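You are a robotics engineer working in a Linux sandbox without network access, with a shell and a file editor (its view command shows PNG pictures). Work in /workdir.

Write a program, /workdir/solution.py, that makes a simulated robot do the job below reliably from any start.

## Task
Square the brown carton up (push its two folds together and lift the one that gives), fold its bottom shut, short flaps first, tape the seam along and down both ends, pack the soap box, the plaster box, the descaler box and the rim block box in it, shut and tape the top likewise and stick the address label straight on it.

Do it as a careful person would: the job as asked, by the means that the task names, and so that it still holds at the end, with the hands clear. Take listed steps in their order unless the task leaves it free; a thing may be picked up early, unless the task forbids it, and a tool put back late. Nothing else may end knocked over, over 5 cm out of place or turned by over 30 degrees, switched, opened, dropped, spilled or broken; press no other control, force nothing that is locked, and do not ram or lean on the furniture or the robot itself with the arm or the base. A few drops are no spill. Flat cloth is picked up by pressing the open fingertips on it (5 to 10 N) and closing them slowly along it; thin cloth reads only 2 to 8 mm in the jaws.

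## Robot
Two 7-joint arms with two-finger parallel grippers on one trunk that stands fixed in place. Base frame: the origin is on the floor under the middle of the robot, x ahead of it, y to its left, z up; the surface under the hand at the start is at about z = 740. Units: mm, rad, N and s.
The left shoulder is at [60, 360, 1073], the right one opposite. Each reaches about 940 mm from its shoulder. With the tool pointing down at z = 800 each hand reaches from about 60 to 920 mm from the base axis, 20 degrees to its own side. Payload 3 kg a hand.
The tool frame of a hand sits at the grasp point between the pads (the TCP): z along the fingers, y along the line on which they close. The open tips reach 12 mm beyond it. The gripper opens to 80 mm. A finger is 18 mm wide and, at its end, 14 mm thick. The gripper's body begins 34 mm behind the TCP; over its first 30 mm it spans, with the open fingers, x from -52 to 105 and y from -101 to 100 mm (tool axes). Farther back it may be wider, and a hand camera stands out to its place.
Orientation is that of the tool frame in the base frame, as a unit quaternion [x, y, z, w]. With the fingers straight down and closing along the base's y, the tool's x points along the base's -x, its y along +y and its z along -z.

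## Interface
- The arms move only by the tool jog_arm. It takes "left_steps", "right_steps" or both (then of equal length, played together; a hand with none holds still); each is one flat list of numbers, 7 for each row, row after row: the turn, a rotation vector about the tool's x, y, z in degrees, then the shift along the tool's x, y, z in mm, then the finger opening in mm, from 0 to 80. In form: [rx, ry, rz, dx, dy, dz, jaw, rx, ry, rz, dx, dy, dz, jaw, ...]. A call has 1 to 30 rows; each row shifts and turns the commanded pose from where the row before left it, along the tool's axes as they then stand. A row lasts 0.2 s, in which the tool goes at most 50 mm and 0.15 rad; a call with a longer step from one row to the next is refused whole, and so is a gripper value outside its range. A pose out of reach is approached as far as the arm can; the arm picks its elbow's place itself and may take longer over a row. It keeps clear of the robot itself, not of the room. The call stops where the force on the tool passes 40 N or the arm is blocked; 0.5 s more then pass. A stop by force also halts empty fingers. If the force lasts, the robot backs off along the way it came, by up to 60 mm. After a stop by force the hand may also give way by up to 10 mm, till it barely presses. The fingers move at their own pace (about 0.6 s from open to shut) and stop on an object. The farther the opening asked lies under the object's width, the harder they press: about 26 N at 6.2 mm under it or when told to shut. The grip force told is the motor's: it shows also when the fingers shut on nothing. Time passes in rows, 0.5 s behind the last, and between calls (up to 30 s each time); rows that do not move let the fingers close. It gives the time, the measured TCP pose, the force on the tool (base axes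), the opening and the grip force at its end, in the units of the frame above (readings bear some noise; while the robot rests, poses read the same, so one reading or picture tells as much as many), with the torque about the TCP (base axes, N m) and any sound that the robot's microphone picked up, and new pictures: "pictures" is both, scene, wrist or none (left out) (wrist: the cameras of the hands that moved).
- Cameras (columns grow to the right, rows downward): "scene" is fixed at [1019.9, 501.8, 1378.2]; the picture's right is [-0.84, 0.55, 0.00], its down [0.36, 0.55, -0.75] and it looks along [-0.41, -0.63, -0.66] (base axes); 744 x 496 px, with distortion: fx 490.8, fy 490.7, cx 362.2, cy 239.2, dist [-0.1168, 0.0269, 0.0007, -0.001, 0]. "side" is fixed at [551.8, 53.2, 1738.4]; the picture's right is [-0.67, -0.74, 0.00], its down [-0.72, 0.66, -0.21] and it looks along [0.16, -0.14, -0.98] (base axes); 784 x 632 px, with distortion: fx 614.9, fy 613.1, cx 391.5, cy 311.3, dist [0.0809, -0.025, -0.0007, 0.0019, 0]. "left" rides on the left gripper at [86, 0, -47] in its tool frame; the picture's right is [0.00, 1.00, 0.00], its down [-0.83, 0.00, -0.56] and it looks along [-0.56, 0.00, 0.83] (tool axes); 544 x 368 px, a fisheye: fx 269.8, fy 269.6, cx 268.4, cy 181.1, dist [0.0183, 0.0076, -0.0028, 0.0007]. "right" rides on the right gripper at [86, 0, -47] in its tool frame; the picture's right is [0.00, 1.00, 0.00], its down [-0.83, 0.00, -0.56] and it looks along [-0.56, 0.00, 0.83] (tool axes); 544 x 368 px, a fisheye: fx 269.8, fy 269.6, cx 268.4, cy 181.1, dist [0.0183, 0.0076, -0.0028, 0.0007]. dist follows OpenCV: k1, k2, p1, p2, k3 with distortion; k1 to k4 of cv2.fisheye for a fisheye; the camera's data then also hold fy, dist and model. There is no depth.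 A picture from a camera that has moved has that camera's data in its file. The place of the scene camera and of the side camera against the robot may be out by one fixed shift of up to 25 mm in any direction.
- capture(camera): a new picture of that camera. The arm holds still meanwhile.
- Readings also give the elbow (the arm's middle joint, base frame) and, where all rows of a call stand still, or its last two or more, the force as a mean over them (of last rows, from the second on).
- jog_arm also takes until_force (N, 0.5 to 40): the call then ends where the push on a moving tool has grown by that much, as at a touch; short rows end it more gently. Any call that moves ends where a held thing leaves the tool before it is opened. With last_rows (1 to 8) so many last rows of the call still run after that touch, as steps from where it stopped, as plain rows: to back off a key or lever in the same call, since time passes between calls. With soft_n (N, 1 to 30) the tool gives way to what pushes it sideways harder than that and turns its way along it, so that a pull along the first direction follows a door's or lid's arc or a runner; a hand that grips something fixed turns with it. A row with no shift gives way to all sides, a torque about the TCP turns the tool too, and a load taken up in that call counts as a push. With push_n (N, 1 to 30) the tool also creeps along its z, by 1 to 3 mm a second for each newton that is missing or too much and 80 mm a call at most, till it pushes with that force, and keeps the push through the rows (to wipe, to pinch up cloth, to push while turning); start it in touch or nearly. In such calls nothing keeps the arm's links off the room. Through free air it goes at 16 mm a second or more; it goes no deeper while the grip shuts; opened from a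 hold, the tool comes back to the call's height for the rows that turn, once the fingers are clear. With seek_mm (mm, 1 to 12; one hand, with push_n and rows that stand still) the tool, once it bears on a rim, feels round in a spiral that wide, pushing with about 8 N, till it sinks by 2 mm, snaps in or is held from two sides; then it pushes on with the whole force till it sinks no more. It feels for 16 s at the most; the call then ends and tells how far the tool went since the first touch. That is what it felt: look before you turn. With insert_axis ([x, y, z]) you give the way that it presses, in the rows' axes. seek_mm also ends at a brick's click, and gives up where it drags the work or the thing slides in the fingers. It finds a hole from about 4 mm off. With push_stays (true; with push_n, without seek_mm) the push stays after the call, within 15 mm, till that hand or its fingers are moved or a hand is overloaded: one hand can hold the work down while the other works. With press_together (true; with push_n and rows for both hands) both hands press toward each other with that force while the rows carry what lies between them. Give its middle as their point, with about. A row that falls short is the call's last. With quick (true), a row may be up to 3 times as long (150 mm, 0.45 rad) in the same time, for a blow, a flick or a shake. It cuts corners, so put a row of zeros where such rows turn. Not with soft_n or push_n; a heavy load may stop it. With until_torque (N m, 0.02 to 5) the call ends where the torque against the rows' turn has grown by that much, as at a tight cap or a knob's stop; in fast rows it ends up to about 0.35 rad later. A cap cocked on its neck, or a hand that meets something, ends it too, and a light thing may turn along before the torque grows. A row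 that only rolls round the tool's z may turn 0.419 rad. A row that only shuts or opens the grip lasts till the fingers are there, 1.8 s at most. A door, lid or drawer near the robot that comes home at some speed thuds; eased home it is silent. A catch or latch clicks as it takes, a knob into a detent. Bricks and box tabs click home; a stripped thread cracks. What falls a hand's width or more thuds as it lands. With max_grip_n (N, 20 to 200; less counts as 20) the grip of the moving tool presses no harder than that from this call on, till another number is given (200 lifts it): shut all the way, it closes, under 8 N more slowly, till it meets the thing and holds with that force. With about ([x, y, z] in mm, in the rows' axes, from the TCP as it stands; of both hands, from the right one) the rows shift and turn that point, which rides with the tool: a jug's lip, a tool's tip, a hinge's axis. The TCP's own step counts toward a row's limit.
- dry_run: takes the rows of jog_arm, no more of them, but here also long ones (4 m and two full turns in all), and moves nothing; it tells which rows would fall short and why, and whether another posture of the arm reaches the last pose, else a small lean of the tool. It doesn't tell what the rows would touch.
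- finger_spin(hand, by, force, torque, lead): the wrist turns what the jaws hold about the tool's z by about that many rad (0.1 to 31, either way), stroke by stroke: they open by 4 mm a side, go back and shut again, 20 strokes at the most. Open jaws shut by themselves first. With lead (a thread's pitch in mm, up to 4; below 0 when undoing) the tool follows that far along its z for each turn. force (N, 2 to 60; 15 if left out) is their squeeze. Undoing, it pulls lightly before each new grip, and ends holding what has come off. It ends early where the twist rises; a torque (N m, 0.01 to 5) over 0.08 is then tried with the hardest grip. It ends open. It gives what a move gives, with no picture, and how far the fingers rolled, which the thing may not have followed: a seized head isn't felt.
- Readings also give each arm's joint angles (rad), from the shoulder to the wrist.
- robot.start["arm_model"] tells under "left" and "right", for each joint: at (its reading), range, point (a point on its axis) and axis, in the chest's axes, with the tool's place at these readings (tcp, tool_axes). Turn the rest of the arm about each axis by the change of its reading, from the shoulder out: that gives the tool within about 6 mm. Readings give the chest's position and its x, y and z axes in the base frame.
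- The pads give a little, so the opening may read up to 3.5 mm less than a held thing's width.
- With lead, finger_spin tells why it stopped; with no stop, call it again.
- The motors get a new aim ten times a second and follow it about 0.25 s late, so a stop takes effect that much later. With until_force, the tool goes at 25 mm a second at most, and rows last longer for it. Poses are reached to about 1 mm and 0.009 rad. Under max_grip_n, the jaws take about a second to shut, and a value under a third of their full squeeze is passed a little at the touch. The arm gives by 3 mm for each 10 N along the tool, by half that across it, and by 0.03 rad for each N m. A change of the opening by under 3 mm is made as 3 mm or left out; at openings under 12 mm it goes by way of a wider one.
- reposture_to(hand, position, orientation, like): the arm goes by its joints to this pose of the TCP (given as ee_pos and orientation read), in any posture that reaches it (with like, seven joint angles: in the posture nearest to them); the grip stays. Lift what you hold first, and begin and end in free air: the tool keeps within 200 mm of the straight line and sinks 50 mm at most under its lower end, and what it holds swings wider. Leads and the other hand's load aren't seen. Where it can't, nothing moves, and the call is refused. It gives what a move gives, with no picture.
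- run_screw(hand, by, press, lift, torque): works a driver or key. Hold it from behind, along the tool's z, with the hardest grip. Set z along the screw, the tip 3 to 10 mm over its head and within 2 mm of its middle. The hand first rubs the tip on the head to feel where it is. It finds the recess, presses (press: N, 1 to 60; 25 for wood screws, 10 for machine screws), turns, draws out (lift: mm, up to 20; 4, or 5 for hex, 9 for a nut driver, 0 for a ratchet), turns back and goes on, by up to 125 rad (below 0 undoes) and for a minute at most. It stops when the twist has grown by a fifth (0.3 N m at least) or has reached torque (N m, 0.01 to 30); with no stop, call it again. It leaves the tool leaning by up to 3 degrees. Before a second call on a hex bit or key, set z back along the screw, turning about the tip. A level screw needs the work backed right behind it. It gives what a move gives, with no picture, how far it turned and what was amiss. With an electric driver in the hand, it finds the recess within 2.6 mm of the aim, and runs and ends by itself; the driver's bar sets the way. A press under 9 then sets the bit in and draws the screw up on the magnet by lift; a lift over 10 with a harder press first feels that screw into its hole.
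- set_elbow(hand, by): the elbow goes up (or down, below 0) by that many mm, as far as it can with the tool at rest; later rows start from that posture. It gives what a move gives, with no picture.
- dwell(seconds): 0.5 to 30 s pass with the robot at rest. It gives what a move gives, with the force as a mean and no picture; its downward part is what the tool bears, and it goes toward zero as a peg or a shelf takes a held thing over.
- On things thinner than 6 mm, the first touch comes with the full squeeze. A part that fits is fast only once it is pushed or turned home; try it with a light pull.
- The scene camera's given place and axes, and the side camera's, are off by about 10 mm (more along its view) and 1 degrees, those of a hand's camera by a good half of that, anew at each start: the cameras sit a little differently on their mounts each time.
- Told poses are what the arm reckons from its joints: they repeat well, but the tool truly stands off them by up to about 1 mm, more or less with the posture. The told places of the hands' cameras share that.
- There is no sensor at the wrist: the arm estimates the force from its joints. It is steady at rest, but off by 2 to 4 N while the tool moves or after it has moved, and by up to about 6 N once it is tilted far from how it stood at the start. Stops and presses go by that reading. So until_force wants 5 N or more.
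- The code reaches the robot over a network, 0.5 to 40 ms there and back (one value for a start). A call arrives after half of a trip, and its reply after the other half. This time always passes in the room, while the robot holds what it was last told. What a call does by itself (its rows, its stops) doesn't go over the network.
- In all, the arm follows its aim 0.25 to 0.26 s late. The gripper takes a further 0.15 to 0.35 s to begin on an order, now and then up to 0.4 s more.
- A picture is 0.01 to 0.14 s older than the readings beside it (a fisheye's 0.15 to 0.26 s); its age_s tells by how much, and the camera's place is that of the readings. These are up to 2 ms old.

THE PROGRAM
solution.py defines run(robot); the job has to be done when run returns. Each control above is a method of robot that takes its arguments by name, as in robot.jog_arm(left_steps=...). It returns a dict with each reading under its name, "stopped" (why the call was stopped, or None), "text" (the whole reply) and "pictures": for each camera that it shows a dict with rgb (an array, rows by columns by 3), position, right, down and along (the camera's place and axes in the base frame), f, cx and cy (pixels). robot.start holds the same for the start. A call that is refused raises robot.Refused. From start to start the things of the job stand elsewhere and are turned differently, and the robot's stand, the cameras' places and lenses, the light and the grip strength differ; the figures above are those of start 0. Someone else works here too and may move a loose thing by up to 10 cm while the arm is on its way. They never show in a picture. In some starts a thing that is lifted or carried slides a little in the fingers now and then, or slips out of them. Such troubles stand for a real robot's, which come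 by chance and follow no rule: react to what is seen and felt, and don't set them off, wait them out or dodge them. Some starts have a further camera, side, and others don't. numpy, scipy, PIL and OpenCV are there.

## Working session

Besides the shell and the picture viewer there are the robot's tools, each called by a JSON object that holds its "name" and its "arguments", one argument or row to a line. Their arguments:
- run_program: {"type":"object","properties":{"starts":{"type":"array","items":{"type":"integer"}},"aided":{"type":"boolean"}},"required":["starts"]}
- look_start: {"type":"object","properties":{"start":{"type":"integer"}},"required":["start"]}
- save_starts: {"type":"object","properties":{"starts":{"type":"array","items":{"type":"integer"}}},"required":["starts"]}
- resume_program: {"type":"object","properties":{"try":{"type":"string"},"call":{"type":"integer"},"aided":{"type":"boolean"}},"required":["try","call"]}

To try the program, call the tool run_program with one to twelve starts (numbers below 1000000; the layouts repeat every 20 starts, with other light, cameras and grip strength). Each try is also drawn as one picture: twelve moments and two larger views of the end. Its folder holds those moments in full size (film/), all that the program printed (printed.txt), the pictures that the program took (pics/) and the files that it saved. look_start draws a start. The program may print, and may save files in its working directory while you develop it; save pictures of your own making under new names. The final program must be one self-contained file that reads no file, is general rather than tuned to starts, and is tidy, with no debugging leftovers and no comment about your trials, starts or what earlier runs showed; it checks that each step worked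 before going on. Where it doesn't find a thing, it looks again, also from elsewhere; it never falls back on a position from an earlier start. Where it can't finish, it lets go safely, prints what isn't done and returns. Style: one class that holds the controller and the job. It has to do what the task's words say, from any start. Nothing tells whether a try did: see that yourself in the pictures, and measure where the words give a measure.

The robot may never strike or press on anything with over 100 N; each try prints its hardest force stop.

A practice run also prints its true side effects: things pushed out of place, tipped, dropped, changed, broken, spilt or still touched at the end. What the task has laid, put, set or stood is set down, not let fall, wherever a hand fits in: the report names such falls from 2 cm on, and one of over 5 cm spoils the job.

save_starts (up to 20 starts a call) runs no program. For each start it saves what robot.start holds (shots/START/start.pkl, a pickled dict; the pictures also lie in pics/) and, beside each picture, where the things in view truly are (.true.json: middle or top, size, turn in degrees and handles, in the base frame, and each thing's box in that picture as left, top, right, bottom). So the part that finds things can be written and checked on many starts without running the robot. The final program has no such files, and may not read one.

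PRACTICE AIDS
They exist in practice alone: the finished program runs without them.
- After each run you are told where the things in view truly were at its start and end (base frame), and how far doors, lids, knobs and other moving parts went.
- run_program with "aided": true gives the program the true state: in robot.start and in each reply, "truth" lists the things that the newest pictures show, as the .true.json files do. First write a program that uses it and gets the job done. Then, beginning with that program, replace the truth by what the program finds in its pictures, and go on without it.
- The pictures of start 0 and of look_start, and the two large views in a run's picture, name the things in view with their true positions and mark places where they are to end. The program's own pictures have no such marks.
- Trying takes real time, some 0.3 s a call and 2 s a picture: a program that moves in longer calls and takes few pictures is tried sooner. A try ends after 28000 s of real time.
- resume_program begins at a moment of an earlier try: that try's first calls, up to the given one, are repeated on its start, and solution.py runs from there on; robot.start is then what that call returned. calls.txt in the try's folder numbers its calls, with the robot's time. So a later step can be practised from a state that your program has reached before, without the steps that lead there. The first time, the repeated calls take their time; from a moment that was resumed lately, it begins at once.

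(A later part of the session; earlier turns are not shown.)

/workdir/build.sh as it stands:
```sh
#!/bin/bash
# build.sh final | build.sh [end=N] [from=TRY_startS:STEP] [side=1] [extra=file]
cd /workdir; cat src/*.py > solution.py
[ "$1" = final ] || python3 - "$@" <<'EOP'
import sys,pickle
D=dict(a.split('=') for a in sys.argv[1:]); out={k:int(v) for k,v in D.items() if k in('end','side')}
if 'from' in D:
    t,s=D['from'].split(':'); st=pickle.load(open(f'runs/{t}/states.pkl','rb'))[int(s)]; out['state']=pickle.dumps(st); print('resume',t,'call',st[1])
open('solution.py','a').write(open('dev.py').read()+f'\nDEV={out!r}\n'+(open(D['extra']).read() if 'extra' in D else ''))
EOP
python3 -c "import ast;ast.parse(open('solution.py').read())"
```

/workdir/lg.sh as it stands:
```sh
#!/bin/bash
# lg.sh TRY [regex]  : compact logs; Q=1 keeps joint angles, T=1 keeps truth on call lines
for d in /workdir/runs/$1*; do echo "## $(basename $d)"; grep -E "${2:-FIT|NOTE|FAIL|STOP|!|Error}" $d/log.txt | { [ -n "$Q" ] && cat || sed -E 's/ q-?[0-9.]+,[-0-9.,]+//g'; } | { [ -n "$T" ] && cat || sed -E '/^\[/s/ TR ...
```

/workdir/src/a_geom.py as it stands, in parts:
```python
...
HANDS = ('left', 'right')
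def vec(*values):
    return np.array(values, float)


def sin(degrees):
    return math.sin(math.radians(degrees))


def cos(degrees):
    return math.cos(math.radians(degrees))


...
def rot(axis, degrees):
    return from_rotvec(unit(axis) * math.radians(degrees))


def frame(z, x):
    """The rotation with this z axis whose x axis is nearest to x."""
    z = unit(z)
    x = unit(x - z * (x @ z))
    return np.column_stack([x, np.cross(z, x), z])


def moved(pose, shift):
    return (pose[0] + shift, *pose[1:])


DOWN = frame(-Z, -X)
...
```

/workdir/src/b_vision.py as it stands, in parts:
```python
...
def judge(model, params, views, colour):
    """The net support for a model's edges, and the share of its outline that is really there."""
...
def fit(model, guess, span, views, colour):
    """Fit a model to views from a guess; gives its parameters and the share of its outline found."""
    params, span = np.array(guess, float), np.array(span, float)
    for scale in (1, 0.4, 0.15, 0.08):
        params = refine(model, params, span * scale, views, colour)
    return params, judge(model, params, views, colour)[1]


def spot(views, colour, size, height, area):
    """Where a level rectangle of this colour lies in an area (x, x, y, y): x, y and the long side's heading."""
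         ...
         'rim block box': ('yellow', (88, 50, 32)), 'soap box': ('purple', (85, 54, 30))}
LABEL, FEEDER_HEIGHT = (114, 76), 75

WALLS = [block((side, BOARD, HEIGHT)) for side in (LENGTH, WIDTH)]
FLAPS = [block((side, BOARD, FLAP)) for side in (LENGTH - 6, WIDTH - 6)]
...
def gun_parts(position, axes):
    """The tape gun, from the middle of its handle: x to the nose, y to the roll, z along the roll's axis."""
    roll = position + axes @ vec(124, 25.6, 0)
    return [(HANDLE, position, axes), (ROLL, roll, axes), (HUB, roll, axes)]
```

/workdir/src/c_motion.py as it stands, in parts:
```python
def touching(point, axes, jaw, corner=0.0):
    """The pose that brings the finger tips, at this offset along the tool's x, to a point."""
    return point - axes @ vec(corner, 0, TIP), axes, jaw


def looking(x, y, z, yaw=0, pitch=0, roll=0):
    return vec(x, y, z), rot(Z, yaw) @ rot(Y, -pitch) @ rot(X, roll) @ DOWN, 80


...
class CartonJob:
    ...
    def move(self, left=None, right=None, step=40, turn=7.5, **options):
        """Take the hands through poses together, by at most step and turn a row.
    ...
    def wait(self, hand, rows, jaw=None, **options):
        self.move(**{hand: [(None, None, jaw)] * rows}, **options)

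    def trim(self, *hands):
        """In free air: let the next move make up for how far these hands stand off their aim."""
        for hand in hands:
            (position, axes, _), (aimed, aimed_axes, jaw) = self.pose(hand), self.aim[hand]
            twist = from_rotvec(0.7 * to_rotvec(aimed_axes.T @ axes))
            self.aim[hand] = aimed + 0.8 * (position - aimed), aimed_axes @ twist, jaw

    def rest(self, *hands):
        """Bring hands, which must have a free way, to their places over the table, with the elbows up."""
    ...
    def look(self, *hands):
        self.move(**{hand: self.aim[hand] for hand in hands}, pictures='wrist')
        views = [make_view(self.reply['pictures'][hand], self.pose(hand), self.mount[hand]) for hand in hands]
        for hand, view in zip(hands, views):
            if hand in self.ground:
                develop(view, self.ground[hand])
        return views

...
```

```bash
cd /workdir && cat src/e_flaps.py src/z_run.py dev.py
```

```text
    # ------------------------------------------------------------ folding flaps

    def place(self):
        """The middle of the standing carton's rim, and its directions: to its far end and to its left."""
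        along = rot(Z, self.carton[2]) @ X
        return vec(*self.carton[:2], self.rim), along, np.cross(Z, along)

    def locate(self, views, drift=20, flaps=(8, 8, 8, 8)):
        """Follow the standing carton, which is known within this drift and its flaps within these angles."""
        model = standing_model(self.rim, self.lower_flaps)
        span = (drift, drift, drift / 3, 0 if self.lower_flaps else drift / 3, *flaps)
        found, share = fit(model, self.carton, span, views, 'brown')
        if share < 0.55:
            raise RuntimeError('the carton is not where it should be')
        self.carton = found

    def fold_short_flaps(self):
        """Bend both short flaps far in, each with the inner finger of one hand, so that they stay down."""
        def pose(end, inward, up):
            centre, along, left = self.place()
            lean, jaw = rot(left, -12), 80 if end < 0 else 66
            point = centre + end * (LENGTH / 2 - inward) * along + (up - 4) * Z + end * (jaw / 2 + 14) * lean @ along
            return touching(point, lean @ frame(-Z, -end * left), jaw, 26)

        def pressing(angle):
            if angle <= 90:
                return 46 * sin(angle) - BOARD * cos(angle), 50 * cos(angle) + BOARD * sin(angle)
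            return 46 * sin(angle), ((46 * sin(angle) - 14) * cos(angle) + BOARD) / sin(angle) - 0.08 * (angle - 90)

        centre, along, left = self.place()
        self.move((centre + 180 * left - 60 * along + 170 * Z, rot(along, -40) @ frame(-Z, left - along), 80),
                  (centre - 180 * left + 60 * along + 170 * Z, rot(along, 40) @ frame(-Z, -along), 80))
        self.locate(self.look(*HANDS), 30)
        self.move(pose(-1, -20, 125), pose(1, -14, 104))
        self.trim(*HANDS)
        self.locate(self.look(*HANDS), 6)
        self.move(pose(-1, -20, 55), pose(1, -14, 55), step=15)
        self.move_both([(pose(-1, *pressing(angle)), pose(1, *pressing(angle)))
                        for angle in (10, 30, 60, 90, 110, 120, 134)], step=8)
        self.move_both([(pose(-1, *pressing(90)), pose(1, *pressing(90))), (pose(-1, 20, 45), pose(1, 20, 45)),
                        (pose(-1, -10, 125), pose(1, 0, 104))], step=12)
        self.carton[[5, 7]] = 62
        self.locate(self.look(*HANDS), 15, (8, 15, 8, 15))

    def fold_long_flaps(self):
        """While the right hand keeps the short flaps down, fold the long ones over them by their edges."""
        def pose(side, inward, up, lean, offset, overlap=0):
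            centre, along, left = self.place()
            axes = rot(along, -side * lean) @ frame(-Z, left)
            point = centre + offset * along + side * (WIDTH / 2 - inward) * left + up * Z + overlap * axes[:, 2]
            return touching(point, axes, 80, 9 * side)

        def on_edge(side, angle, press):
            return pose(side, 85 * sin(angle) - BOARD * cos(angle), 85 * cos(angle) + BOARD * sin(angle) - press,
                        np.interp(angle, (15, 80), (90, 58)), -145, 16)

        def keeper(sideways, up):
            centre, along, left = self.place()
            return touching(centre + sideways * left + up * Z, rot(along, 30) @ frame(-Z, left), 80, -9)

        def bend(hand, side, angles):
            self.move(**{hand: [on_edge(side, angle, 4) for angle in angles]}, step=5)

        def land(hand, side):
            self.move(**{hand: on_edge(side, 0, -18)}, step=20)
            self.trim(hand)
            self.move(**{hand: on_edge(side, 0, -2)}, step=5)
            self.move(**{hand: on_edge(side, 0, 4)}, step=2)

        centre, along, left = self.place()
        self.move([pose(1, -70, 170, 30, -125), pose(1, -110, 110, 60, -125)])
        self.move(right=[(centre - 40 * left + 190 * Z, rot(along, 15) @ frame(-Z, -along), 80), keeper(5, 170)])
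        self.move(right=[keeper(5, 130), keeper(-3, 60)], step=25)
        self.trim('right')
        self.move(right=keeper(-6, -8), step=6)
        self.carton[[5, 7]] = 91
        self.locate(self.look(*HANDS), 18)
        self.move(pose(1, -50, 125, 80, -135))
        land('left', 1)
        bend('left', 1, (10, 20, 30, 40, 45))
        out = self.aim['right'][1][:, 2]
        self.move(right=[moved(self.aim['right'], -30 * out), moved(self.aim['right'], -120 * out),
                         pose(-1, -30, 130, 70, -100), on_edge(-1, 0, -25)], step=15)
        bend('left', 1, (55, 65, 75, 86))
        self.move([on_edge(1, angle, 0) for angle in (70, 55, 40)]
                  + [on_edge(1, 30, -50), pose(1, -80, 130, 50, -125)], step=12)
        self.carton[4:] = 0, 88, 40, 88
        self.locate(self.look(*HANDS), 12, (6, 6, 12, 6))
        land('right', -1)
        bend('right', -1, (10, 20, 30, 40, 45, 55, 65, 75, 86))
        self.move(right=[on_edge(-1, angle, 0) for angle in (70, 55, 40)] + [on_edge(-1, 30, -60)], step=12)
        self.carton[4:] = 42, 88, 34, 88
        self.move(right=[pose(-1, -60, 170, 45, -100)])
        self.rest('right')
        self.look_over(12, (12, 0, 12, 0))

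    def look_over(self, drift, flaps):
        """Locate the carton with the right hand's camera from its right and from above."""
        centre, along, left = self.place()
        views = []
        for point, axes in ((centre - 230 * left - 30 * along + 140 * Z, rot(along, 12) @ frame(-Z, -left)),
                            (centre - 120 * left + 60 * along + 170 * Z, frame(-Z, -left - 0.5 * along))):
            self.move(right=(point, axes, 80))
            views += self.look('right')
        self.locate(views, drift, flaps)

    def hold_flaps(self):
        """Press both long flaps shut near the carton's near end, with a left finger on each."""
        def pose(up, jaw):
            centre, along, left = self.place()
            return touching(centre - 70 * along + up * Z, rot(left, -30) @ frame(-Z, -along), jaw, 9)

        self.move([pose(140, 80), pose(92, 80)])
        self.trim('left')
        self.move(pose(80, 80))
        self.move([pose(85 * cos(angle) + BOARD * sin(angle) - 2, float(np.clip(166 - 170 * sin(angle - 8), 30, 80)))
                   for angle in (*range(30, 91, 5), 93)], step=4)
        self.carton[4:] = 90
        self.look_over(18, (6, 0, 6, 0))

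    # ------------------------------------------------------------ the job

    def steps(self):
        return [('survey', self.survey), ('bring', self.bring_flat), ('square', self.square_up),
                ('short', self.fold_short_flaps), ('long', self.fold_long_flaps), ('hold', self.hold_flaps)]


# ======================= development harness (not part of the final file)
import sys, pickle, traceback
from PIL import Image, ImageDraw
LOG = open('log.txt', 'w'); TRUTH = {}; NOW = {'n': 0, 'k': 0}
def log(*a): print(*a, file=LOG, flush=True)
def fm(v, n=0): return ','.join(f'{x:.{n}f}' for x in np.ravel(v))
def caller():
    f = sys._getframe(2)
    while f.f_code.co_name in ('play', 'move', 'move_both', '<genexpr>', '<listcomp>', 'wait', 'look', 'call', 'fit'): f = f.f_back
    return f'{f.f_code.co_name}:{f.f_lineno}'
def truth_line():
    T = {n: t for n, (t, k) in TRUTH.items() if k >= NOW['n'] - 1}
    k = lambda n: n[0].replace('b', 'k') + {'wall': 'W', 'bottom': 'B', 'top': 'T'}[n.split()[1]]
    s = ' '.join(sorted((f"{k(n)}{a['now']:.0f}" for n, a in T.items() if 'now' in a), key=lambda x: x[1] + x[0]))
    if 'carton' in T:
        c = T['carton']; s += f" fw={fm(c['centre'])}/{c['yaw']:.0f}/{c['tilt']}"
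        if 'back wall' in T: s += ' c=' + fm((vec(*c['centre']) + T['back wall']['centre'])[:2] / 2, 1)
    return s
class Proxy:
    def __init__(s, robot): s.r = robot; s.start = robot.start; s.Refused = robot.Refused; s.job = None
    def __getattr__(s, name):
        def call(**k):
            r = getattr(s.r, name)(**k); NOW['n'] += 1
            if k.get('pictures') and DEV.get('side') and s.start.get('truth') is not None:
                r['truth'] = (r.get('truth') or []) + (s.r.capture(camera='side' if 'side' in s.start['pictures'] else 'scene').get('truth') or []); NOW['n'] += 1
            for t in r.get('truth') or []: TRUTH[t['name'].replace('brown carton ', '').replace('brown ', '')] = (t, NOW['n'])
            if 'clock' not in r or 'left_ee_pos' not in r: return r
            t = f"[{NOW['n']}] {r['clock']:.0f}s {caller()}" + (' STOP:' + r['stopped'][:110] if r['stopped'] else '')
            for h in HANDS:
                if h + '_steps' in k or k.get('hand') == h:
                    t += f" |{h[0]} {fm(r[h + '_ee_pos'])} F{fm(r[h + '_ft_force'])} w{r[h + '_gripper_width']:.0f} q{fm(r[h + '_joint angles'], 1)}"
            extra = [l for l in r['text'].split('\n') if l and not l.startswith(('clock', 'left_', 'right_', 'left joints', 'right joints', 'chest', 'truth', 'stops so far', 'stopped'))]
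            log(t + (' ! ' + ' | '.join(extra)[:200] if extra else '') + ' TR ' + truth_line())
            return r
        return call
real_fit = fit
def fit(model, guess, span, views, colour):
    p, q = real_fit(model, guess, span, views, colour); NOW['k'] += 1
    log(f"  FIT{NOW['k']} {caller()} {colour} {fm(p, 1)} q{q:.2f} from {fm(guess)}", *[f"{n}={fm(t['centre'])}/{t['yaw']}" for n, (t, k) in TRUTH.items() if k >= NOW['n'] - 1 and n in {'blue': ['descaler box'], 'green': ['plaster box'], 'yellow': ['rim block box'], 'purple': ['soap box'], 'red': ['red tape gun'], 'white': ['address label']}.get(colour, [])], 'TR ' + truth_line() if colour == 'brown' else '')
    for i, v in enumerate(views[-3:]):
        im = Image.fromarray(v.rgb); d = ImageDraw.Draw(im); _, px, n, sd = visible_edges(model(p), v)
        for a, s in zip(px, sd): d.point(tuple(a + .5), fill=(255, 0, 0) if s else (0, 255, 255))
        im.save(f"fit{NOW['k']:03d}_{i}.png")
    pickle.dump((guess, span, colour, [{k: x for k, x in vars(v).items() if k not in ('colours', 'edges', 'tints')} | {'ground': (log_colours(v) - v.colours)[0, 0]} for v in views]), open(f"fit{NOW['k']:03d}.pkl", 'wb'))
    return p, q
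CartonJob.note = lambda s, *a: log('  NOTE', *[x if isinstance(x, str) else fm(x, 1) for x in a])
def run(robot):
    job = CartonJob(Proxy(robot)); states = {}; first = 0
    if 'state' in DEV:
        first, NOW['n'], state = pickle.loads(DEV['state']); vars(job).update(state)
    for i, (name, step) in list(enumerate(job.steps()))[first:DEV.get('end', 99)]:
        log('==', i, name)
        try: step()
        except Exception as e:
            log('FAILED', traceback.format_exc()[-700:] if not isinstance(e, RuntimeError) else e)
            break
        states[i + 1] = (i + 1, NOW['n'], pickle.loads(pickle.dumps({k: v for k, v in vars(job).items() if k not in ('robot', 'reply')})))
        pickle.dump(states, open('states.pkl', 'wb')); log('== done; resume step', i + 1, 'at call', NOW['n'])
    if 'after' in globals(): after(job)
    job.robot.capture(camera='scene')
```

```bash
cd /workdir && ./lg.sh 061 "FIT|NOTE|FAIL|STOP|!|Error|=="
```

```text
## 061_start7
== 0 survey
  FIT1 find_flat:592 737.6,-208.7,-106.3,2 q0.95 TR kW178 rW2 fw=737,-208,742/-106/0 c=713.5,-290
== done; resume step 1 at call 20
== 1 bring
  FIT2 find_flat:592 661.8,-175.9,-90.3,2 q0.94 TR kW178 lW2 rW2 fw=661,-176,742/-90/0 c=660.5,-261
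== done; resume step 2 at call 30
== 2 square
  NOTE touch 2,13,-0.2,7.4
  NOTE beside 2.2,2,2.5,-0.8
  NOTE pop -92.4 -48
== done; resume step 3 at call 49
== 3 short
  FIT3 locate:734 691.4,-176.5,-19.4,84.6,-0.7,-1.3,-1,-0.9 q0.87 TR fT1 kT-1 kW96 lW84 rW84 fw=728,-98,876/161/90 c=692,-177
  FIT4 locate:734 692.3,-177.6,-18.5,84,-1.2,0.8,-1.2,0.2 q0.79 TR rT1 kW96 lW84 rW84 fw=728,-98,876/161/90 c=692,-177
  FIT5 locate:734 698.3,-180.9,-20.7,87.7,0.2,56.9,-2.5,59.9 q0.85 TR lB57 rB70 rT1 fw=733,-99,876/159/90 c=698,-178.5
== done; resume step 4 at call 60
== 4 long
  FIT6 locate:734 708.7,-184.8,-22.2,87.9,5.9,88.4,-0.8,96.6 q0.56 TR fB-2 kB-3 lB91 rB92 kT2 fw=745,-107,876/158/90 c=710,-186.5
  FIT7 locate:734 706.6,-189.9,-24.8,87.5,0.2,86.3,40.1,92.5 q0.84 TR fB41 lB88 rB85 rT1 fw=747,-111,876/155/90 c=708,-188.5
  FIT8 locate:734 709.2,-188.7,-23.8,87.8,40.6,88,39.3,88 q0.92 TR fB38 kB43 lB88 rB88 fT1 kT2 fw=744,-111,876/156/90 c=707,-189.5
== done; resume step 5 at call 91
== 5 hold
  FIT9 locate:734 703,-200.9,-22.4,89.2,88.4,90,89.5,90 q0.61 TR fB90 kB90 lB90 rB90 fT1 kT5 rT1 fw=738,-123,876/157/90 c=702.5,-202.5
== done; resume step 6 at call 100
```

```bash
cd /workdir && cat tp.py; echo ------; cat e17.py; echo ------; cat f2.py; echo -----; cat pk.py; echo ----; cat gunlib.py
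```

```text
def gun_pick(b):
    G0=rot(Z,9); g=V(695,-619,769)+G0@V(48,0,-3); R=frame(-Z,x=-G0[:,0])
    b.go(right=[(g+50*Z,R,44)]); b.sync('right'); b.go(right=(g,R,44),step=15)
    b.go(right=[(None,None,0)]*5,tag='grip')
    b.go(right=[(g+150*Z,R,0),(V(700,-520,1000),R,0)],step=15,tag='lift',pictures='scene'); gun_in_tool(b)
def tape(b,c,a,n,rim):
    T=lambda x,z,al,y=0: gtool(c+a*x+n*y+Z*(rim+3.5+z),al,-a)
    def st(tag,*W,step=4,pic=None,**k):
        b.go(right=[T(*w) for w in W],step=step,turn=3 if step<10 else 5,tag=tag,**k)
        if pic: b.snap(pic); gun_in_tool(b)
    st('hang',(100,90,80,-130),(160,60,90),(160,-62,100),step=25); b.sync('right')
    st('near',(142,-62,100),step=8,pic='scene')
    st('touch',(120,-62,100),step=3)
    st('up',(120,-42,100)); st('up',(120,-22,100)); st('up',(121,-3,100))
    st('corner',(126,8,97),(126,16,93),(120,19,90),(110,18,86)); b.angles()
    st('press',(106,7,82),step=2); b.angles()
    st('top',(70,5,80),(30,5,80),(-5,5,80),step=6,pic='scene'); b.angles()
    RL=rot(a,-45)@frame(-Z,x=n); L=lambda z,x=10,y=48:(c+a*x+n*y+Z*(rim+3.5+z)-RL@V(9,0,12),RL,80)
    p,R,j=*b.cmd['left'],b.jaw['left']
    b.go(left=[(p+Z*25,R,j)],step=5,tag='left up'); b.angles()
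    b.go(left=[(p+Z*60-a*40+n*30,R,j),(c-a*110+n*170+Z*(rim+90),rot(a,-30)@frame(-Z,x=n-a),80),L(50,10,80),L(12)],tag='hop'); b.sync('left')
    b.go(left=L(-6),step=3,tag='hold2'); b.angles()
    st('top',(-50,5,70),(-90,6,55),(-116,7,44),step=6,pic='scene'); b.angles()
    st('out',(-130,12,40),(-150,12,32),(-152,-6,25),step=6,pic='scene')
    st('touch',(-124,-6,25),step=3)
    for z in (-20,-35,-50,-65): st(f'z{z}',(-124,z,25))
    b.snap('scene'); gun_in_tool(b)
    for al in (35,45,55,65): st(f'al{al}',(-124-max(0,al-42)*.3,-65,al))
    st('off',(-160,-60,60),(-200,-40,60),step=8,pic='scene')
    st('off',(-200,100,80,-200),step=30)
    b.go(left=up(b.cmd['left'],80)); b.angles()
------
def ends(b,c,a,rim):
    n=np.cross(Z,a); home(b)
    p,R=look_pose(c-a*260+Z*(rim+40),c-a*120+Z*(rim-50),-a); b.go(left=(p,R,80),pictures='wrist')
    b.go(left=(V(560,100,1000),DOWN,80))
    p,R=look_pose(c+a*220-n*40+Z*(rim+70),c+a*120+Z*(rim-50),a)
    b.go(right=[(V(750,-350,900+rim),frame(-Z,x=-Y),80),(p+Z*40,R,80),(p,R,80)],pictures='wrist')
def main(robot):
    b = Bot(robot); rim=102; c=b.mem['c']; a=b.mem['a']; n=np.cross(Z,a)
    b.snap('scene'); b.snap('side'); b.angles(); gun_in_tool(b)
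    T=lambda x,z,al,y=0: gtool(c+a*x+n*y+Z*(rim+3.5+z),al,-a)
    def st(tag,*W,step=4,pic=None,**k):
        b.go(right=[T(*w) for w in W],step=step,turn=3 if step<10 else 5,tag=tag,**k)
        if pic: b.snap(pic); gun_in_tool(b)
    st('near',(142,-45,100),step=8)
    st('touch',(120,-45,100),step=3)
    for z in (-37,-29,-21,-13,-5): st(f'up{z}',(120,z,100))
    st('corner',(121,2,100));st('corner',(126,8,97),(126,16,93));st('corner',(120,19,90),(110,18,86)); b.angles()
    st('press',(108,9,82),step=2); b.angles()
    for x in (90,70,50,30,10,-5): st(f'top{x}',(x,7,80),step=6)
    RL=rot(a,-45)@frame(-Z,x=n); L=lambda z,x=10,y=48:(c+a*x+n*y+Z*(rim+3.5+z)-RL@V(9,0,12),RL,80)
    p,R,j=*b.cmd['left'],b.jaw['left']
    b.go(left=[(p+Z*25,R,j)],step=5,tag='left up'); b.angles()
    b.go(left=[(p+Z*60-a*40+n*30,R,j),(c-a*110+n*170+Z*(rim+90),rot(a,-30)@frame(-Z,x=n-a),80),L(50,10,80),L(12)],tag='hop'); b.sync('left')
    b.go(left=L(-6),step=3,tag='hold2'); b.angles()
    for x in (-30,-50,-70,-90,-105,-116): st(f'top{x}',(x,6,np.interp(x,(-116,-5),(44,80))),step=6)
    st('out',(-130,12,40),(-150,12,32),(-152,-6,25),step=6)
    st('touch',(-124,-6,25),step=3)
    for z in (-14,-22,-30,-38,-45): st(f'z{z}',(-124,z,25))
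    for al in (35,45,55,65): st(f'al{al}',(-124-max(0,al-42)*.3,-45,al))
    for x in (-140,-160,-200,-240): st('off',(x,-45,60),step=8)
    st('off',(-200,100,80,-200),step=30)
    b.go(left=up(b.cmd['left'],80)); b.angles()
    gun_down(b); ends(b,c,a,rim)
------
def clampers(M,Q,tl,tr,d,jaw=50):
    out=[]; a,n,z=Q.T
    for sg,t in ((1,tl),(-1,tr)):
        R=frame(-sg*n*cs(t)+a*sn(t),x=-a)
        out.append((M+sg*n*(88.5-d)-R@V(9*(t>3)+0*t,0,12)*V(1,1,1) if False else M+sg*n*(88.5-d)-R@V(9 if t>3 else 0,0,12),R,jaw))
    return out
def both(b,W,**k): return b.go(left=[w[0] for w in W],right=[w[1] for w in W],**k)
def cinfo(b):
    T=b.tr(); log('     ',*[f"{n}={T[n]['centre']} y{T[n].get('yaw')} t{T[n].get('tilt')};" for n in ('carton','back wall') if n in T])
def quarter(b,M0,psi0,M1,psi1,lever,tl,tr):
    H=lambda M,Q,d:clampers(M,Q,tl,tr,d); Q0=rot(Z,-psi0); h0=M0[2]-740; Q1=rot(Z,-psi1)@rot(Y,90)
    both(b,[H(M0,Q0,-12)],step=25,tag='near'); both(b,[H(M0,Q0,5)],step=3,tag='clamp',pictures='scene'); cinfo(b)
    W=[]
    for f in np.linspace(0,1,10):
        M=M0+(M1-M0)*f; M[2]=740+16+lever*sn(90*f)+h0*cs(90*f); W.append(H(M,rot(Z,-psi0-(psi1-psi0)*f)@rot(Y,90*f),5))
    both(b,W,step=20,turn=6,tag='flip',pictures='scene'); cinfo(b)
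    both(b,[H(M1,Q1,5)],step=4,tag='down'); both(b,[H(M1,Q1,-25)],step=6,tag='open',pictures='scene'); cinfo(b); b.angles()
    return H(M1+Z*180,Q1,-60)
def flip2(b,c,a,n):
    psi=math.degrees(math.atan2(-a[1],a[0])); Q0=rot(Z,-psi); M0=c+Q0@V(-50,0,143)
    H=lambda M,Q,d:clampers(M,Q,20,0,d)
    both(b,[H(M0+Z*120,Q0,-70),H(M0+Z*20,Q0,-30)],step=25,tag='approach')
    quarter(b,M0,psi,V(645,-165,740+173.5),0,173.5,20,0)
    W=quarter(b,V(645+46.5-85,-165,740+150),0,V(645+26.5,-152,740+85),0,85,20,10)
    both(b,[W],tag='away'); b.snap('side'); cinfo(b)
def gun_down(b):
    G0=rot(Z,9); g=V(695,-619,769)+G0@V(48,0,-3); R=frame(-Z,x=-G0[:,0])
    b.go(right=[(V(700,-520,1050),R,0),(g+Z*100,R,0),(g+Z*25,R,0)],step=25,turn=5,tag='gun over',pictures='scene'); gun_in_tool(b)
    b.go(right=(g,R,0),step=4,tag='gun down'); b.go(right=[(g,R,44)]*3+[(g+Z*150,R,44)],step=25,tag='off',pictures='scene'); b.angles()
def shift(b,c,a,c1,psi1):
    psi=math.degrees(math.atan2(-a[1],a[0]))
    def H(c,psi,d,dz=0):
        Q=rot(Z,-psi); return clampers(c+Q@V(-25,0,70+dz),Q@rot(Y,90),20,20,d,80)
    both(b,[H(c,psi,-70,170),H(c,psi,-30,20),H(c,psi,-12)],step=25,tag='approach',pictures='scene'); cinfo(b); both(b,[H(c,psi,5)],step=3,tag='clamp'); cinfo(b); both(b,[H(c,psi,5,12)],step=6); cinfo(b)
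    both(b,[H(c,psi,5,12),H(c1,psi1,5,12),H(c1,psi1,5)],step=8,turn=3,tag='shift'); cinfo(b); both(b,[H(c1,psi1,-25)],step=6,tag='open',pictures='scene'); cinfo(b)
    both(b,[H(c1,psi1,-50,170)],tag='away')
def home(b,z=1020):
    b.go(left=(V(600,60,z),DOWN,80),right=(V(620,-400,z),DOWN,80),tag='home')
-----
def pack(b,c,a,n):
    T=b.tr()
    def P(x,z,tilt=0,j=0,y=-27,lean=4):
        return (c+a*x+n*y+Z*z,rot(n,-tilt)@rot(a,-lean)@frame(-Z,x=n),j)
    for name,x,tilt,z0,push in (('descaler box',18,5,7+10,64),('plaster box',18,5,7+14,15),('rim block box',-17,-3,7+10,0),('soap box',0,0,39+5,0)):
        t=T[name]; l,w,h=t['size']; u=rot(Z,t['yaw'])@X; u=u*np.sign(u[1]); g=V(*t['centre'][:2],740+h-2)
        if g[0]>750: g[2]+=0
        R=rot(u,-12*(g[0]>750))@rot(np.cross(u,Z),-6)@frame(-Z,x=u)
        b.go(left=[(V(*b.cmd['left'][0][:2],990),),(V(*g[:2],990),R,w+22),(g+Z*50,R,w+22)],tag='over '+name); b.go(left=(g,R,w+22),step=12)
        b.go(left=[(g,R,0)]*2,max_grip_n=20,tag='grip')
        z=z0+h-2
        b.go(left=[(g+Z*30,R,0),(V(*g[:2],985),R,0),P(0,245,tilt*.3)],step=30,tag='carry',pictures='both')
        if 'left wall' in b.tr() and 'right wall' in b.tr(): c=(V(*b.tr()['left wall']['centre'])+V(*b.tr()['right wall']['centre']))/2*V(1,1,0)+740*Z; log(c)
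        b.go(left=[P(0,150,tilt*.3),P(x,z+20,tilt)],step=15,tag='in'); b.go(left=P(x,z,tilt),step=5,tag='set')
        b.go(left=[P(x,z,tilt,w+14)]*3+[P(x,z+15,tilt,w+14)],step=12,tag='release',pictures='both'); cinfo(b); log('   ',b.tr().get(name,{}).get('centre'))
        if push:
            zt=7+h+4
            b.go(left=[P(-23,62,-10,0,lean=6),P(-23,62,-10,0,lean=6),P(-23,zt,-10,0,lean=6)],step=8,tag='behind')
            b.go(left=[P(-20,zt,-10,40,lean=6),P(-12,zt+3,-5,80),P(push-54,zt+2,0,80),P(push-54,zt+2,0,80),P(0,50,0,50)] if push>30 else [P(-20,zt,-10,42,lean=6)]*4+[P(-20,zt+10,-8,20)],step=4,tag='push',pictures='both'); cinfo(b); log('   ',b.tr().get(name,{}).get('centre'))
        b.go(left=[P(0,150,0,b.jaw['left']),P(0,240,0,b.jaw['left'])],step=20,tag='out'); cinfo(b)
    b.go(left=(V(600,100,1050),DOWN,80)); b.snap('side'); b.angles()
----
def gun_true(b):
    """gun frame (origin at roller) from truth"""
    t=b.tr().get('red tape gun')
    if not t: return None
    return t
def gun_frame(s, alpha, up=Z):
    a=math.radians(alpha); gx=-math.cos(a)*s-math.sin(a)*up; gy=-math.sin(a)*s+math.cos(a)*up
    return np.column_stack([gx,gy,np.cross(gx,gy)])
def gun_in_tool(b,h='right'):
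    t=b.tr().get('red tape gun')
    if not t: log('     no gun'); return
    p,R=b.pose(h); c=R.T@(np.array(t['centre'])-p); k=R.T@(np.array(t['handles'][0])-p)
    log('     gun in tool: centre',np.round(c),'handle',np.round(k),'yaw',t['yaw'],'tilt',t['tilt'])
    return c,k
GR=rot(Y,-1); TP=V(-182,33.5,-3)
TR=GR.T@frame(-Z,x=-X)
def gtool(r,al,s):
    G=gun_frame(s,al); return (r+G@TP,G@TR,0)
```

```bash
cd /workdir && cat e19.py | head -40; echo -----; sed -n 1,40p e18.py; cat offv.py; cat mont.py; ls runs/061_start7 | head -50
```

```text
def linfo(b):
    t=b.tr().get('address label'); log('     label',t and [t[k] for k in ('centre','yaw','tilt','foot_top_z')])
def main(robot):
    b = Bot(robot); rim=102
    c=V(680.5,-158.5,740); a=rot(Z,-24)@X; n=np.cross(Z,a); top=c+Z*(rim+3)+n*44
    def H(x,z,t,j,s=0):
        R=frame(a*cs(t)-Z*sn(t),x=n); return (top+a*x+Z*z-R@V(0,0,12)+s*(a*sn(t)+Z*cs(t)),R,j)
    b.go(left=[H(-10,150,45,0),H(0,95,45,0)],pictures='both'); b.sync('left'); linfo(b)
    for x,z,t in ((-2,80,45),(-8,70,45),(-18,55,48),(-28,35,52),(-33,20,57),(-34,11,60)):
        b.go(left=H(x,z,t,0),step=4,pictures='both'); linfo(b)
    b.go(left=[H(-34,11,60,14,4)]*4,pictures='both'); linfo(b)
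    for x,z in ((-50,14),(-70,20),(-90,50)):
        b.go(left=H(x,z,60,14,4),step=4,pictures='both'); linfo(b)
    b.snap('side')
-----
def linfo(b):
    t=b.tr().get('address label'); log('     label',t and {k:t[k] for k in t if k not in('name','box')})
def main(robot):
    b = Bot(robot); rim=102; b.verbose=True
    b.go(right=[(V(760,-350,980),None,80)]); b.go(right=(V(620,-400,1020),DOWN,80))
    b.snap('scene'); b.snap('side'); b.angles(); linfo(b)
    t=b.tr()['address label']; d=rot(Z,t['yaw']+90)@X; w=np.cross(Z,d); tip=V(*t['centre'])-d*(57-17)
    def H(p,t,j):
        R=frame(d*cs(t)-Z*sn(t),x=w); return (p-R@V(0,0,12),R,j)
    b.go(left=[H(tip-d*60+Z*120,45,40),H(tip-d*40,45,40)],pictures='both'); b.sync('left')
    b.go(left=H(tip,45,40),step=10,pictures='both'); linfo(b)
    b.go(left=[H(tip,45,0)]*5,pictures='both'); linfo(b)
    for dz,dx in ((20,2),(45,12),(80,35),(130,60)):
        b.go(left=H(tip+Z*dz+d*dx,45,0),step=5,pictures='both'); linfo(b)
    b.go(left=H(tip+Z*160-d*60,45,0),step=15,pictures='both'); linfo(b); b.snap('side')
import pickle,glob,sys,time
from PIL import Image,ImageDraw
from mont import mont
for f in sorted(glob.glob('/workdir/src/[ab]*.py')): exec(compile(open(f).read(),f,'exec'))
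np.set_printoptions(precision=2,suppress=True,linewidth=170)
def survey(s,t='060'):
    out,T,S=pickle.load(open(f'/workdir/runs/{t}_start{s}/survey.pkl','rb'))
    return {h:[make_view(r['pictures'][h],(vec(*r[h+'_ee_pos']),Rotation.from_quat(r[h+'_orientation']).as_matrix(),r[h+'_gripper_width']),np.zeros(6)) for r in out] for h in HANDS},T
def draw(v,parts,k=1.5):
    im=Image.fromarray(v.rgb).resize((int(544*k),int(368*k)),Image.BICUBIC); d=ImageDraw.Draw(im)
    _,px,n,sd=visible_edges(parts,v)
    for p,m,s in zip((px+.5)*k-.5,n,sd):
        t=m[::-1]*[1,-1]*1.2; d.line([tuple(p-t),tuple(p+t)],fill=(255,0,0) if s else (0,255,255))
    return im
def ready(s):
    cal=pickle.load(open('cal.pkl','rb')); W,T=survey(s)
    for h in HANDS:
        for v in W[h]: remount(v,cal[s,h]); v.free=free_pixels(v)
        c=table_colour(W[h],740)
        for v in W[h]: develop(v,c)
    return W,T
import sys
from PIL import Image, ImageDraw
def mont(files,out,cols=3,w=None,labels=None):
    ims=[Image.open(f).convert('RGB') if isinstance(f,str) else f for f in files]
    if w: ims=[i.resize((w,int(i.height*w/i.width)),Image.LANCZOS) for i in ims]
    W=max(i.width for i in ims);H=max(i.height for i in ims)
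    rows=(len(ims)+cols-1)//cols
    M=Image.new('RGB',(W*cols,H*rows))
    d=ImageDraw.Draw(M)
    for k,i in enumerate(ims):
        M.paste(i,((k%cols)*W,(k//cols)*H))
        t=labels[k] if labels else (files[k].split('/')[-1] if isinstance(files[k],str) else '')
        d.rectangle([(k%cols)*W,(k//cols)*H,(k%cols)*W+7*len(t)+4,(k//cols)*H+13],fill=(0,0,0))
        d.text(((k%cols)*W+2,(k//cols)*H+1),t,fill=(255,255,0))
    M.save(out)
if __name__=='__main__':
    mont(sys.argv[4:],sys.argv[1],int(sys.argv[2]),int(sys.argv[3]) or None)
calls.txt
film
film.png
fit001.pkl
fit001_0.png
fit001_1.png
fit001_2.png
fit002.pkl
fit002_0.png
fit003.pkl
fit003_0.png
fit003_1.png
fit004.pkl
fit004_0.png
fit004_1.png
fit005.pkl
fit005_0.png
fit005_1.png
fit006.pkl
fit006_0.png
fit006_1.png
fit007.pkl
fit007_0.png
fit007_1.png
fit008.pkl
fit008_0.png
fit008_1.png
fit009.pkl
fit009_0.png
fit009_1.png
log.txt
pics
printed.txt
solution.py
states.pkl
```

```bash
cd /workdir && cat > src/f_tape.py <<'EOF'

    # ------------------------------------------------------------ taping

    def gun_model(self, p):
        return gun_parts(vec(p[0], p[1], self.table + GUN_HEIGHT), rot(Z, p[2]))

    def find_gun(self):
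        views = []
        for place in ((600, -480, self.table + 270, -20, -10), (660, -560, self.table + 250, 20, -10)):
            self.move(right=looking(*place))
            views += self.look('right')
        guess = spot(views, 'red', (128, 24), self.table + 40, (560, 1000, -800, -380))
        if guess is None:
            raise RuntimeError('the tape gun is not to be seen')
        fits = [fit(self.gun_model, guess + (0, 0, half_turn), (12, 12, 8), views, 'red')[0] for half_turn in (0, -180)]
        return max(fits, key=lambda p: judge(self.gun_model, p, views, 'red')[0])

    def gun_grasp(self, place, up, jaw):
        axes = rot(Z, place[2])
        return vec(*place[:2], self.table + GUN_HEIGHT + up) + axes @ GUN_GRASP, axes @ DOWN, jaw

    def take_gun(self):
        """Take the tape gun by its handle, with the camera toward its butt."""
        place = self.find_gun()
        self.move(right=self.gun_grasp(place, 75, 60))
        self.trim('right')
        place, share = fit(self.gun_model, place, (6, 6, 3), self.look('right'), 'red')
        self.move(right=[self.gun_grasp(place, 45, 44), self.gun_grasp(place, 0, 44)], step=15, max_grip_n=200)
        self.wait('right', 5, 0)
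        self.look('right')
        self.gun_place = place
        self.gun_hold = DOWN.T @ -GUN_GRASP, DOWN.T
        self.move(right=self.gun_grasp(place, 150, 0), step=15)
        self.look('right')

    def rolling(self, x, z, tilt, side=0):
        """The right hand's pose that has the gun's roller here, with the handle raised by tilt."""
        centre, along, left = self.place()
        gun = frame(-left, cos(tilt) * along - sin(tilt) * Z)
        offset, turn = self.gun_hold
        axes = gun @ turn.T
        return centre + x * along + side * left + z * Z - gun @ ROLLER - axes @ offset, axes, 0

    def tape_seam(self):
        def roll(*path, step=4):
            self.move(right=[self.rolling(*point) for point in path], step=step, turn=3 if step < 10 else 5)

        def holder(x, y, up):
            return touching(centre + x * along + y * left + up * Z, rot(along, -45) @ frame(-Z, left), 80, 9)

        centre, along, left = self.place()
        self.move(right=(vec(700, -520, self.table + 260),), step=15)
        roll((100, 90, 80, -130), (160, 60, 90), step=25)
        self.look(*HANDS)
        roll((160, -45, 100), step=25)
        self.trim('right')
        roll((140, -45, 100), step=8)
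        self.look(*HANDS)
        roll((118, -45, 100), step=3)
        roll((118, -6, 100), (119, 1, 100))
        roll((124, 7, 97), (124.5, 14.5, 93), (119, 17.5, 90), (109.5, 16.5, 86))
        roll((107, 7, 82), step=2)
        self.look(*HANDS)
        roll((90, 5, 80), (-5, 5, 80), step=6)
        self.look(*HANDS)
        self.move(moved(self.aim['left'], 25 * Z), step=5)
        self.move([moved(self.aim['left'], 35 * Z - 40 * along + 30 * left),
                   (centre - 110 * along + 170 * left + 90 * Z, rot(along, -30) @ frame(-Z, left - along), 80),
                   holder(10, 80, 53), holder(10, 48, 15)])
        self.trim('left')
        self.move(holder(10, 48, -3), step=3)
        self.look(*HANDS)
        roll((-113, 5, 44), step=6)
        roll((-126.5, 11.5, 40), (-146, 12, 32), (-148, -5.5, 25), step=6)
        self.look(*HANDS)
        roll((-120, -5.5, 25), step=3)
        roll((-120, -45, 25))
        roll((-121, -45, 45), (-127, -45, 65))
        roll((-160, -45, 60), (-200, -40, 60), step=8)
        roll((-200, 100, 80, -200), step=30)
        self.move(moved(self.aim['left'], 80 * Z))
        self.look(*HANDS)

    def return_gun(self):
        place = self.gun_place
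        self.move(right=[(vec(700, -520, self.table + 310), *self.gun_grasp(place, 0, 0)[1:]),
                         self.gun_grasp(place, 100, 0), self.gun_grasp(place, 25, 0)], step=25, turn=5)
        self.look('right')
        self.move(right=self.gun_grasp(place, 0, 0), step=4)
        self.wait('right', 3, 44)
        self.move(right=self.gun_grasp(place, 150, 44), step=25)
        self.rest(*HANDS)
EOF
python3 - <<'EOF'
import re
p='/workdir/src/b_vision.py'; s=open(p).read()
s=s.replace("LABEL, FEEDER_HEIGHT = (114, 76), 75\n","LABEL, FEEDER_HEIGHT = (114, 76), 75\nGUN_HEIGHT, GUN_GRASP, ROLLER = 29, vec(43, 0, -3), vec(230, -34.5, 0)\n")
open(p,'w').write(s)
p='/workdir/src/z_run.py'; s=open(p).read()
s=s.replace("('hold', self.hold_flaps)]","('hold', self.hold_flaps),\n                ('gun', self.take_gun), ('tape', self.tape_seam), ('return', self.return_gun)]")
open(p,'w').write(s)
EOF
cat > x1.py <<'EOF'
def after(job):
    centre, along, left = job.place()
    job.move((centre - 260 * along + 60 * Z + 30*left, rot(left, -10) @ frame(-Z, -along), 80)); job.look('left')
    job.move((centre - 100 * along + 150 * Z + 60*left, frame(-Z, -along+left*.5), 80)); job.look('left')
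    job.rest('left')
    job.move(right=[(centre + 60 * along - 200*left + 150 * Z, frame(-Z, -left), 80),(centre + 200 * along - 80*left + 70 * Z, frame(-Z, along-left*.6), 80)]); job.look('right')
EOF
./build.sh from=061_start7:6 side=1 extra=x1.py
```

```text
resume 061_start7 call 100
```

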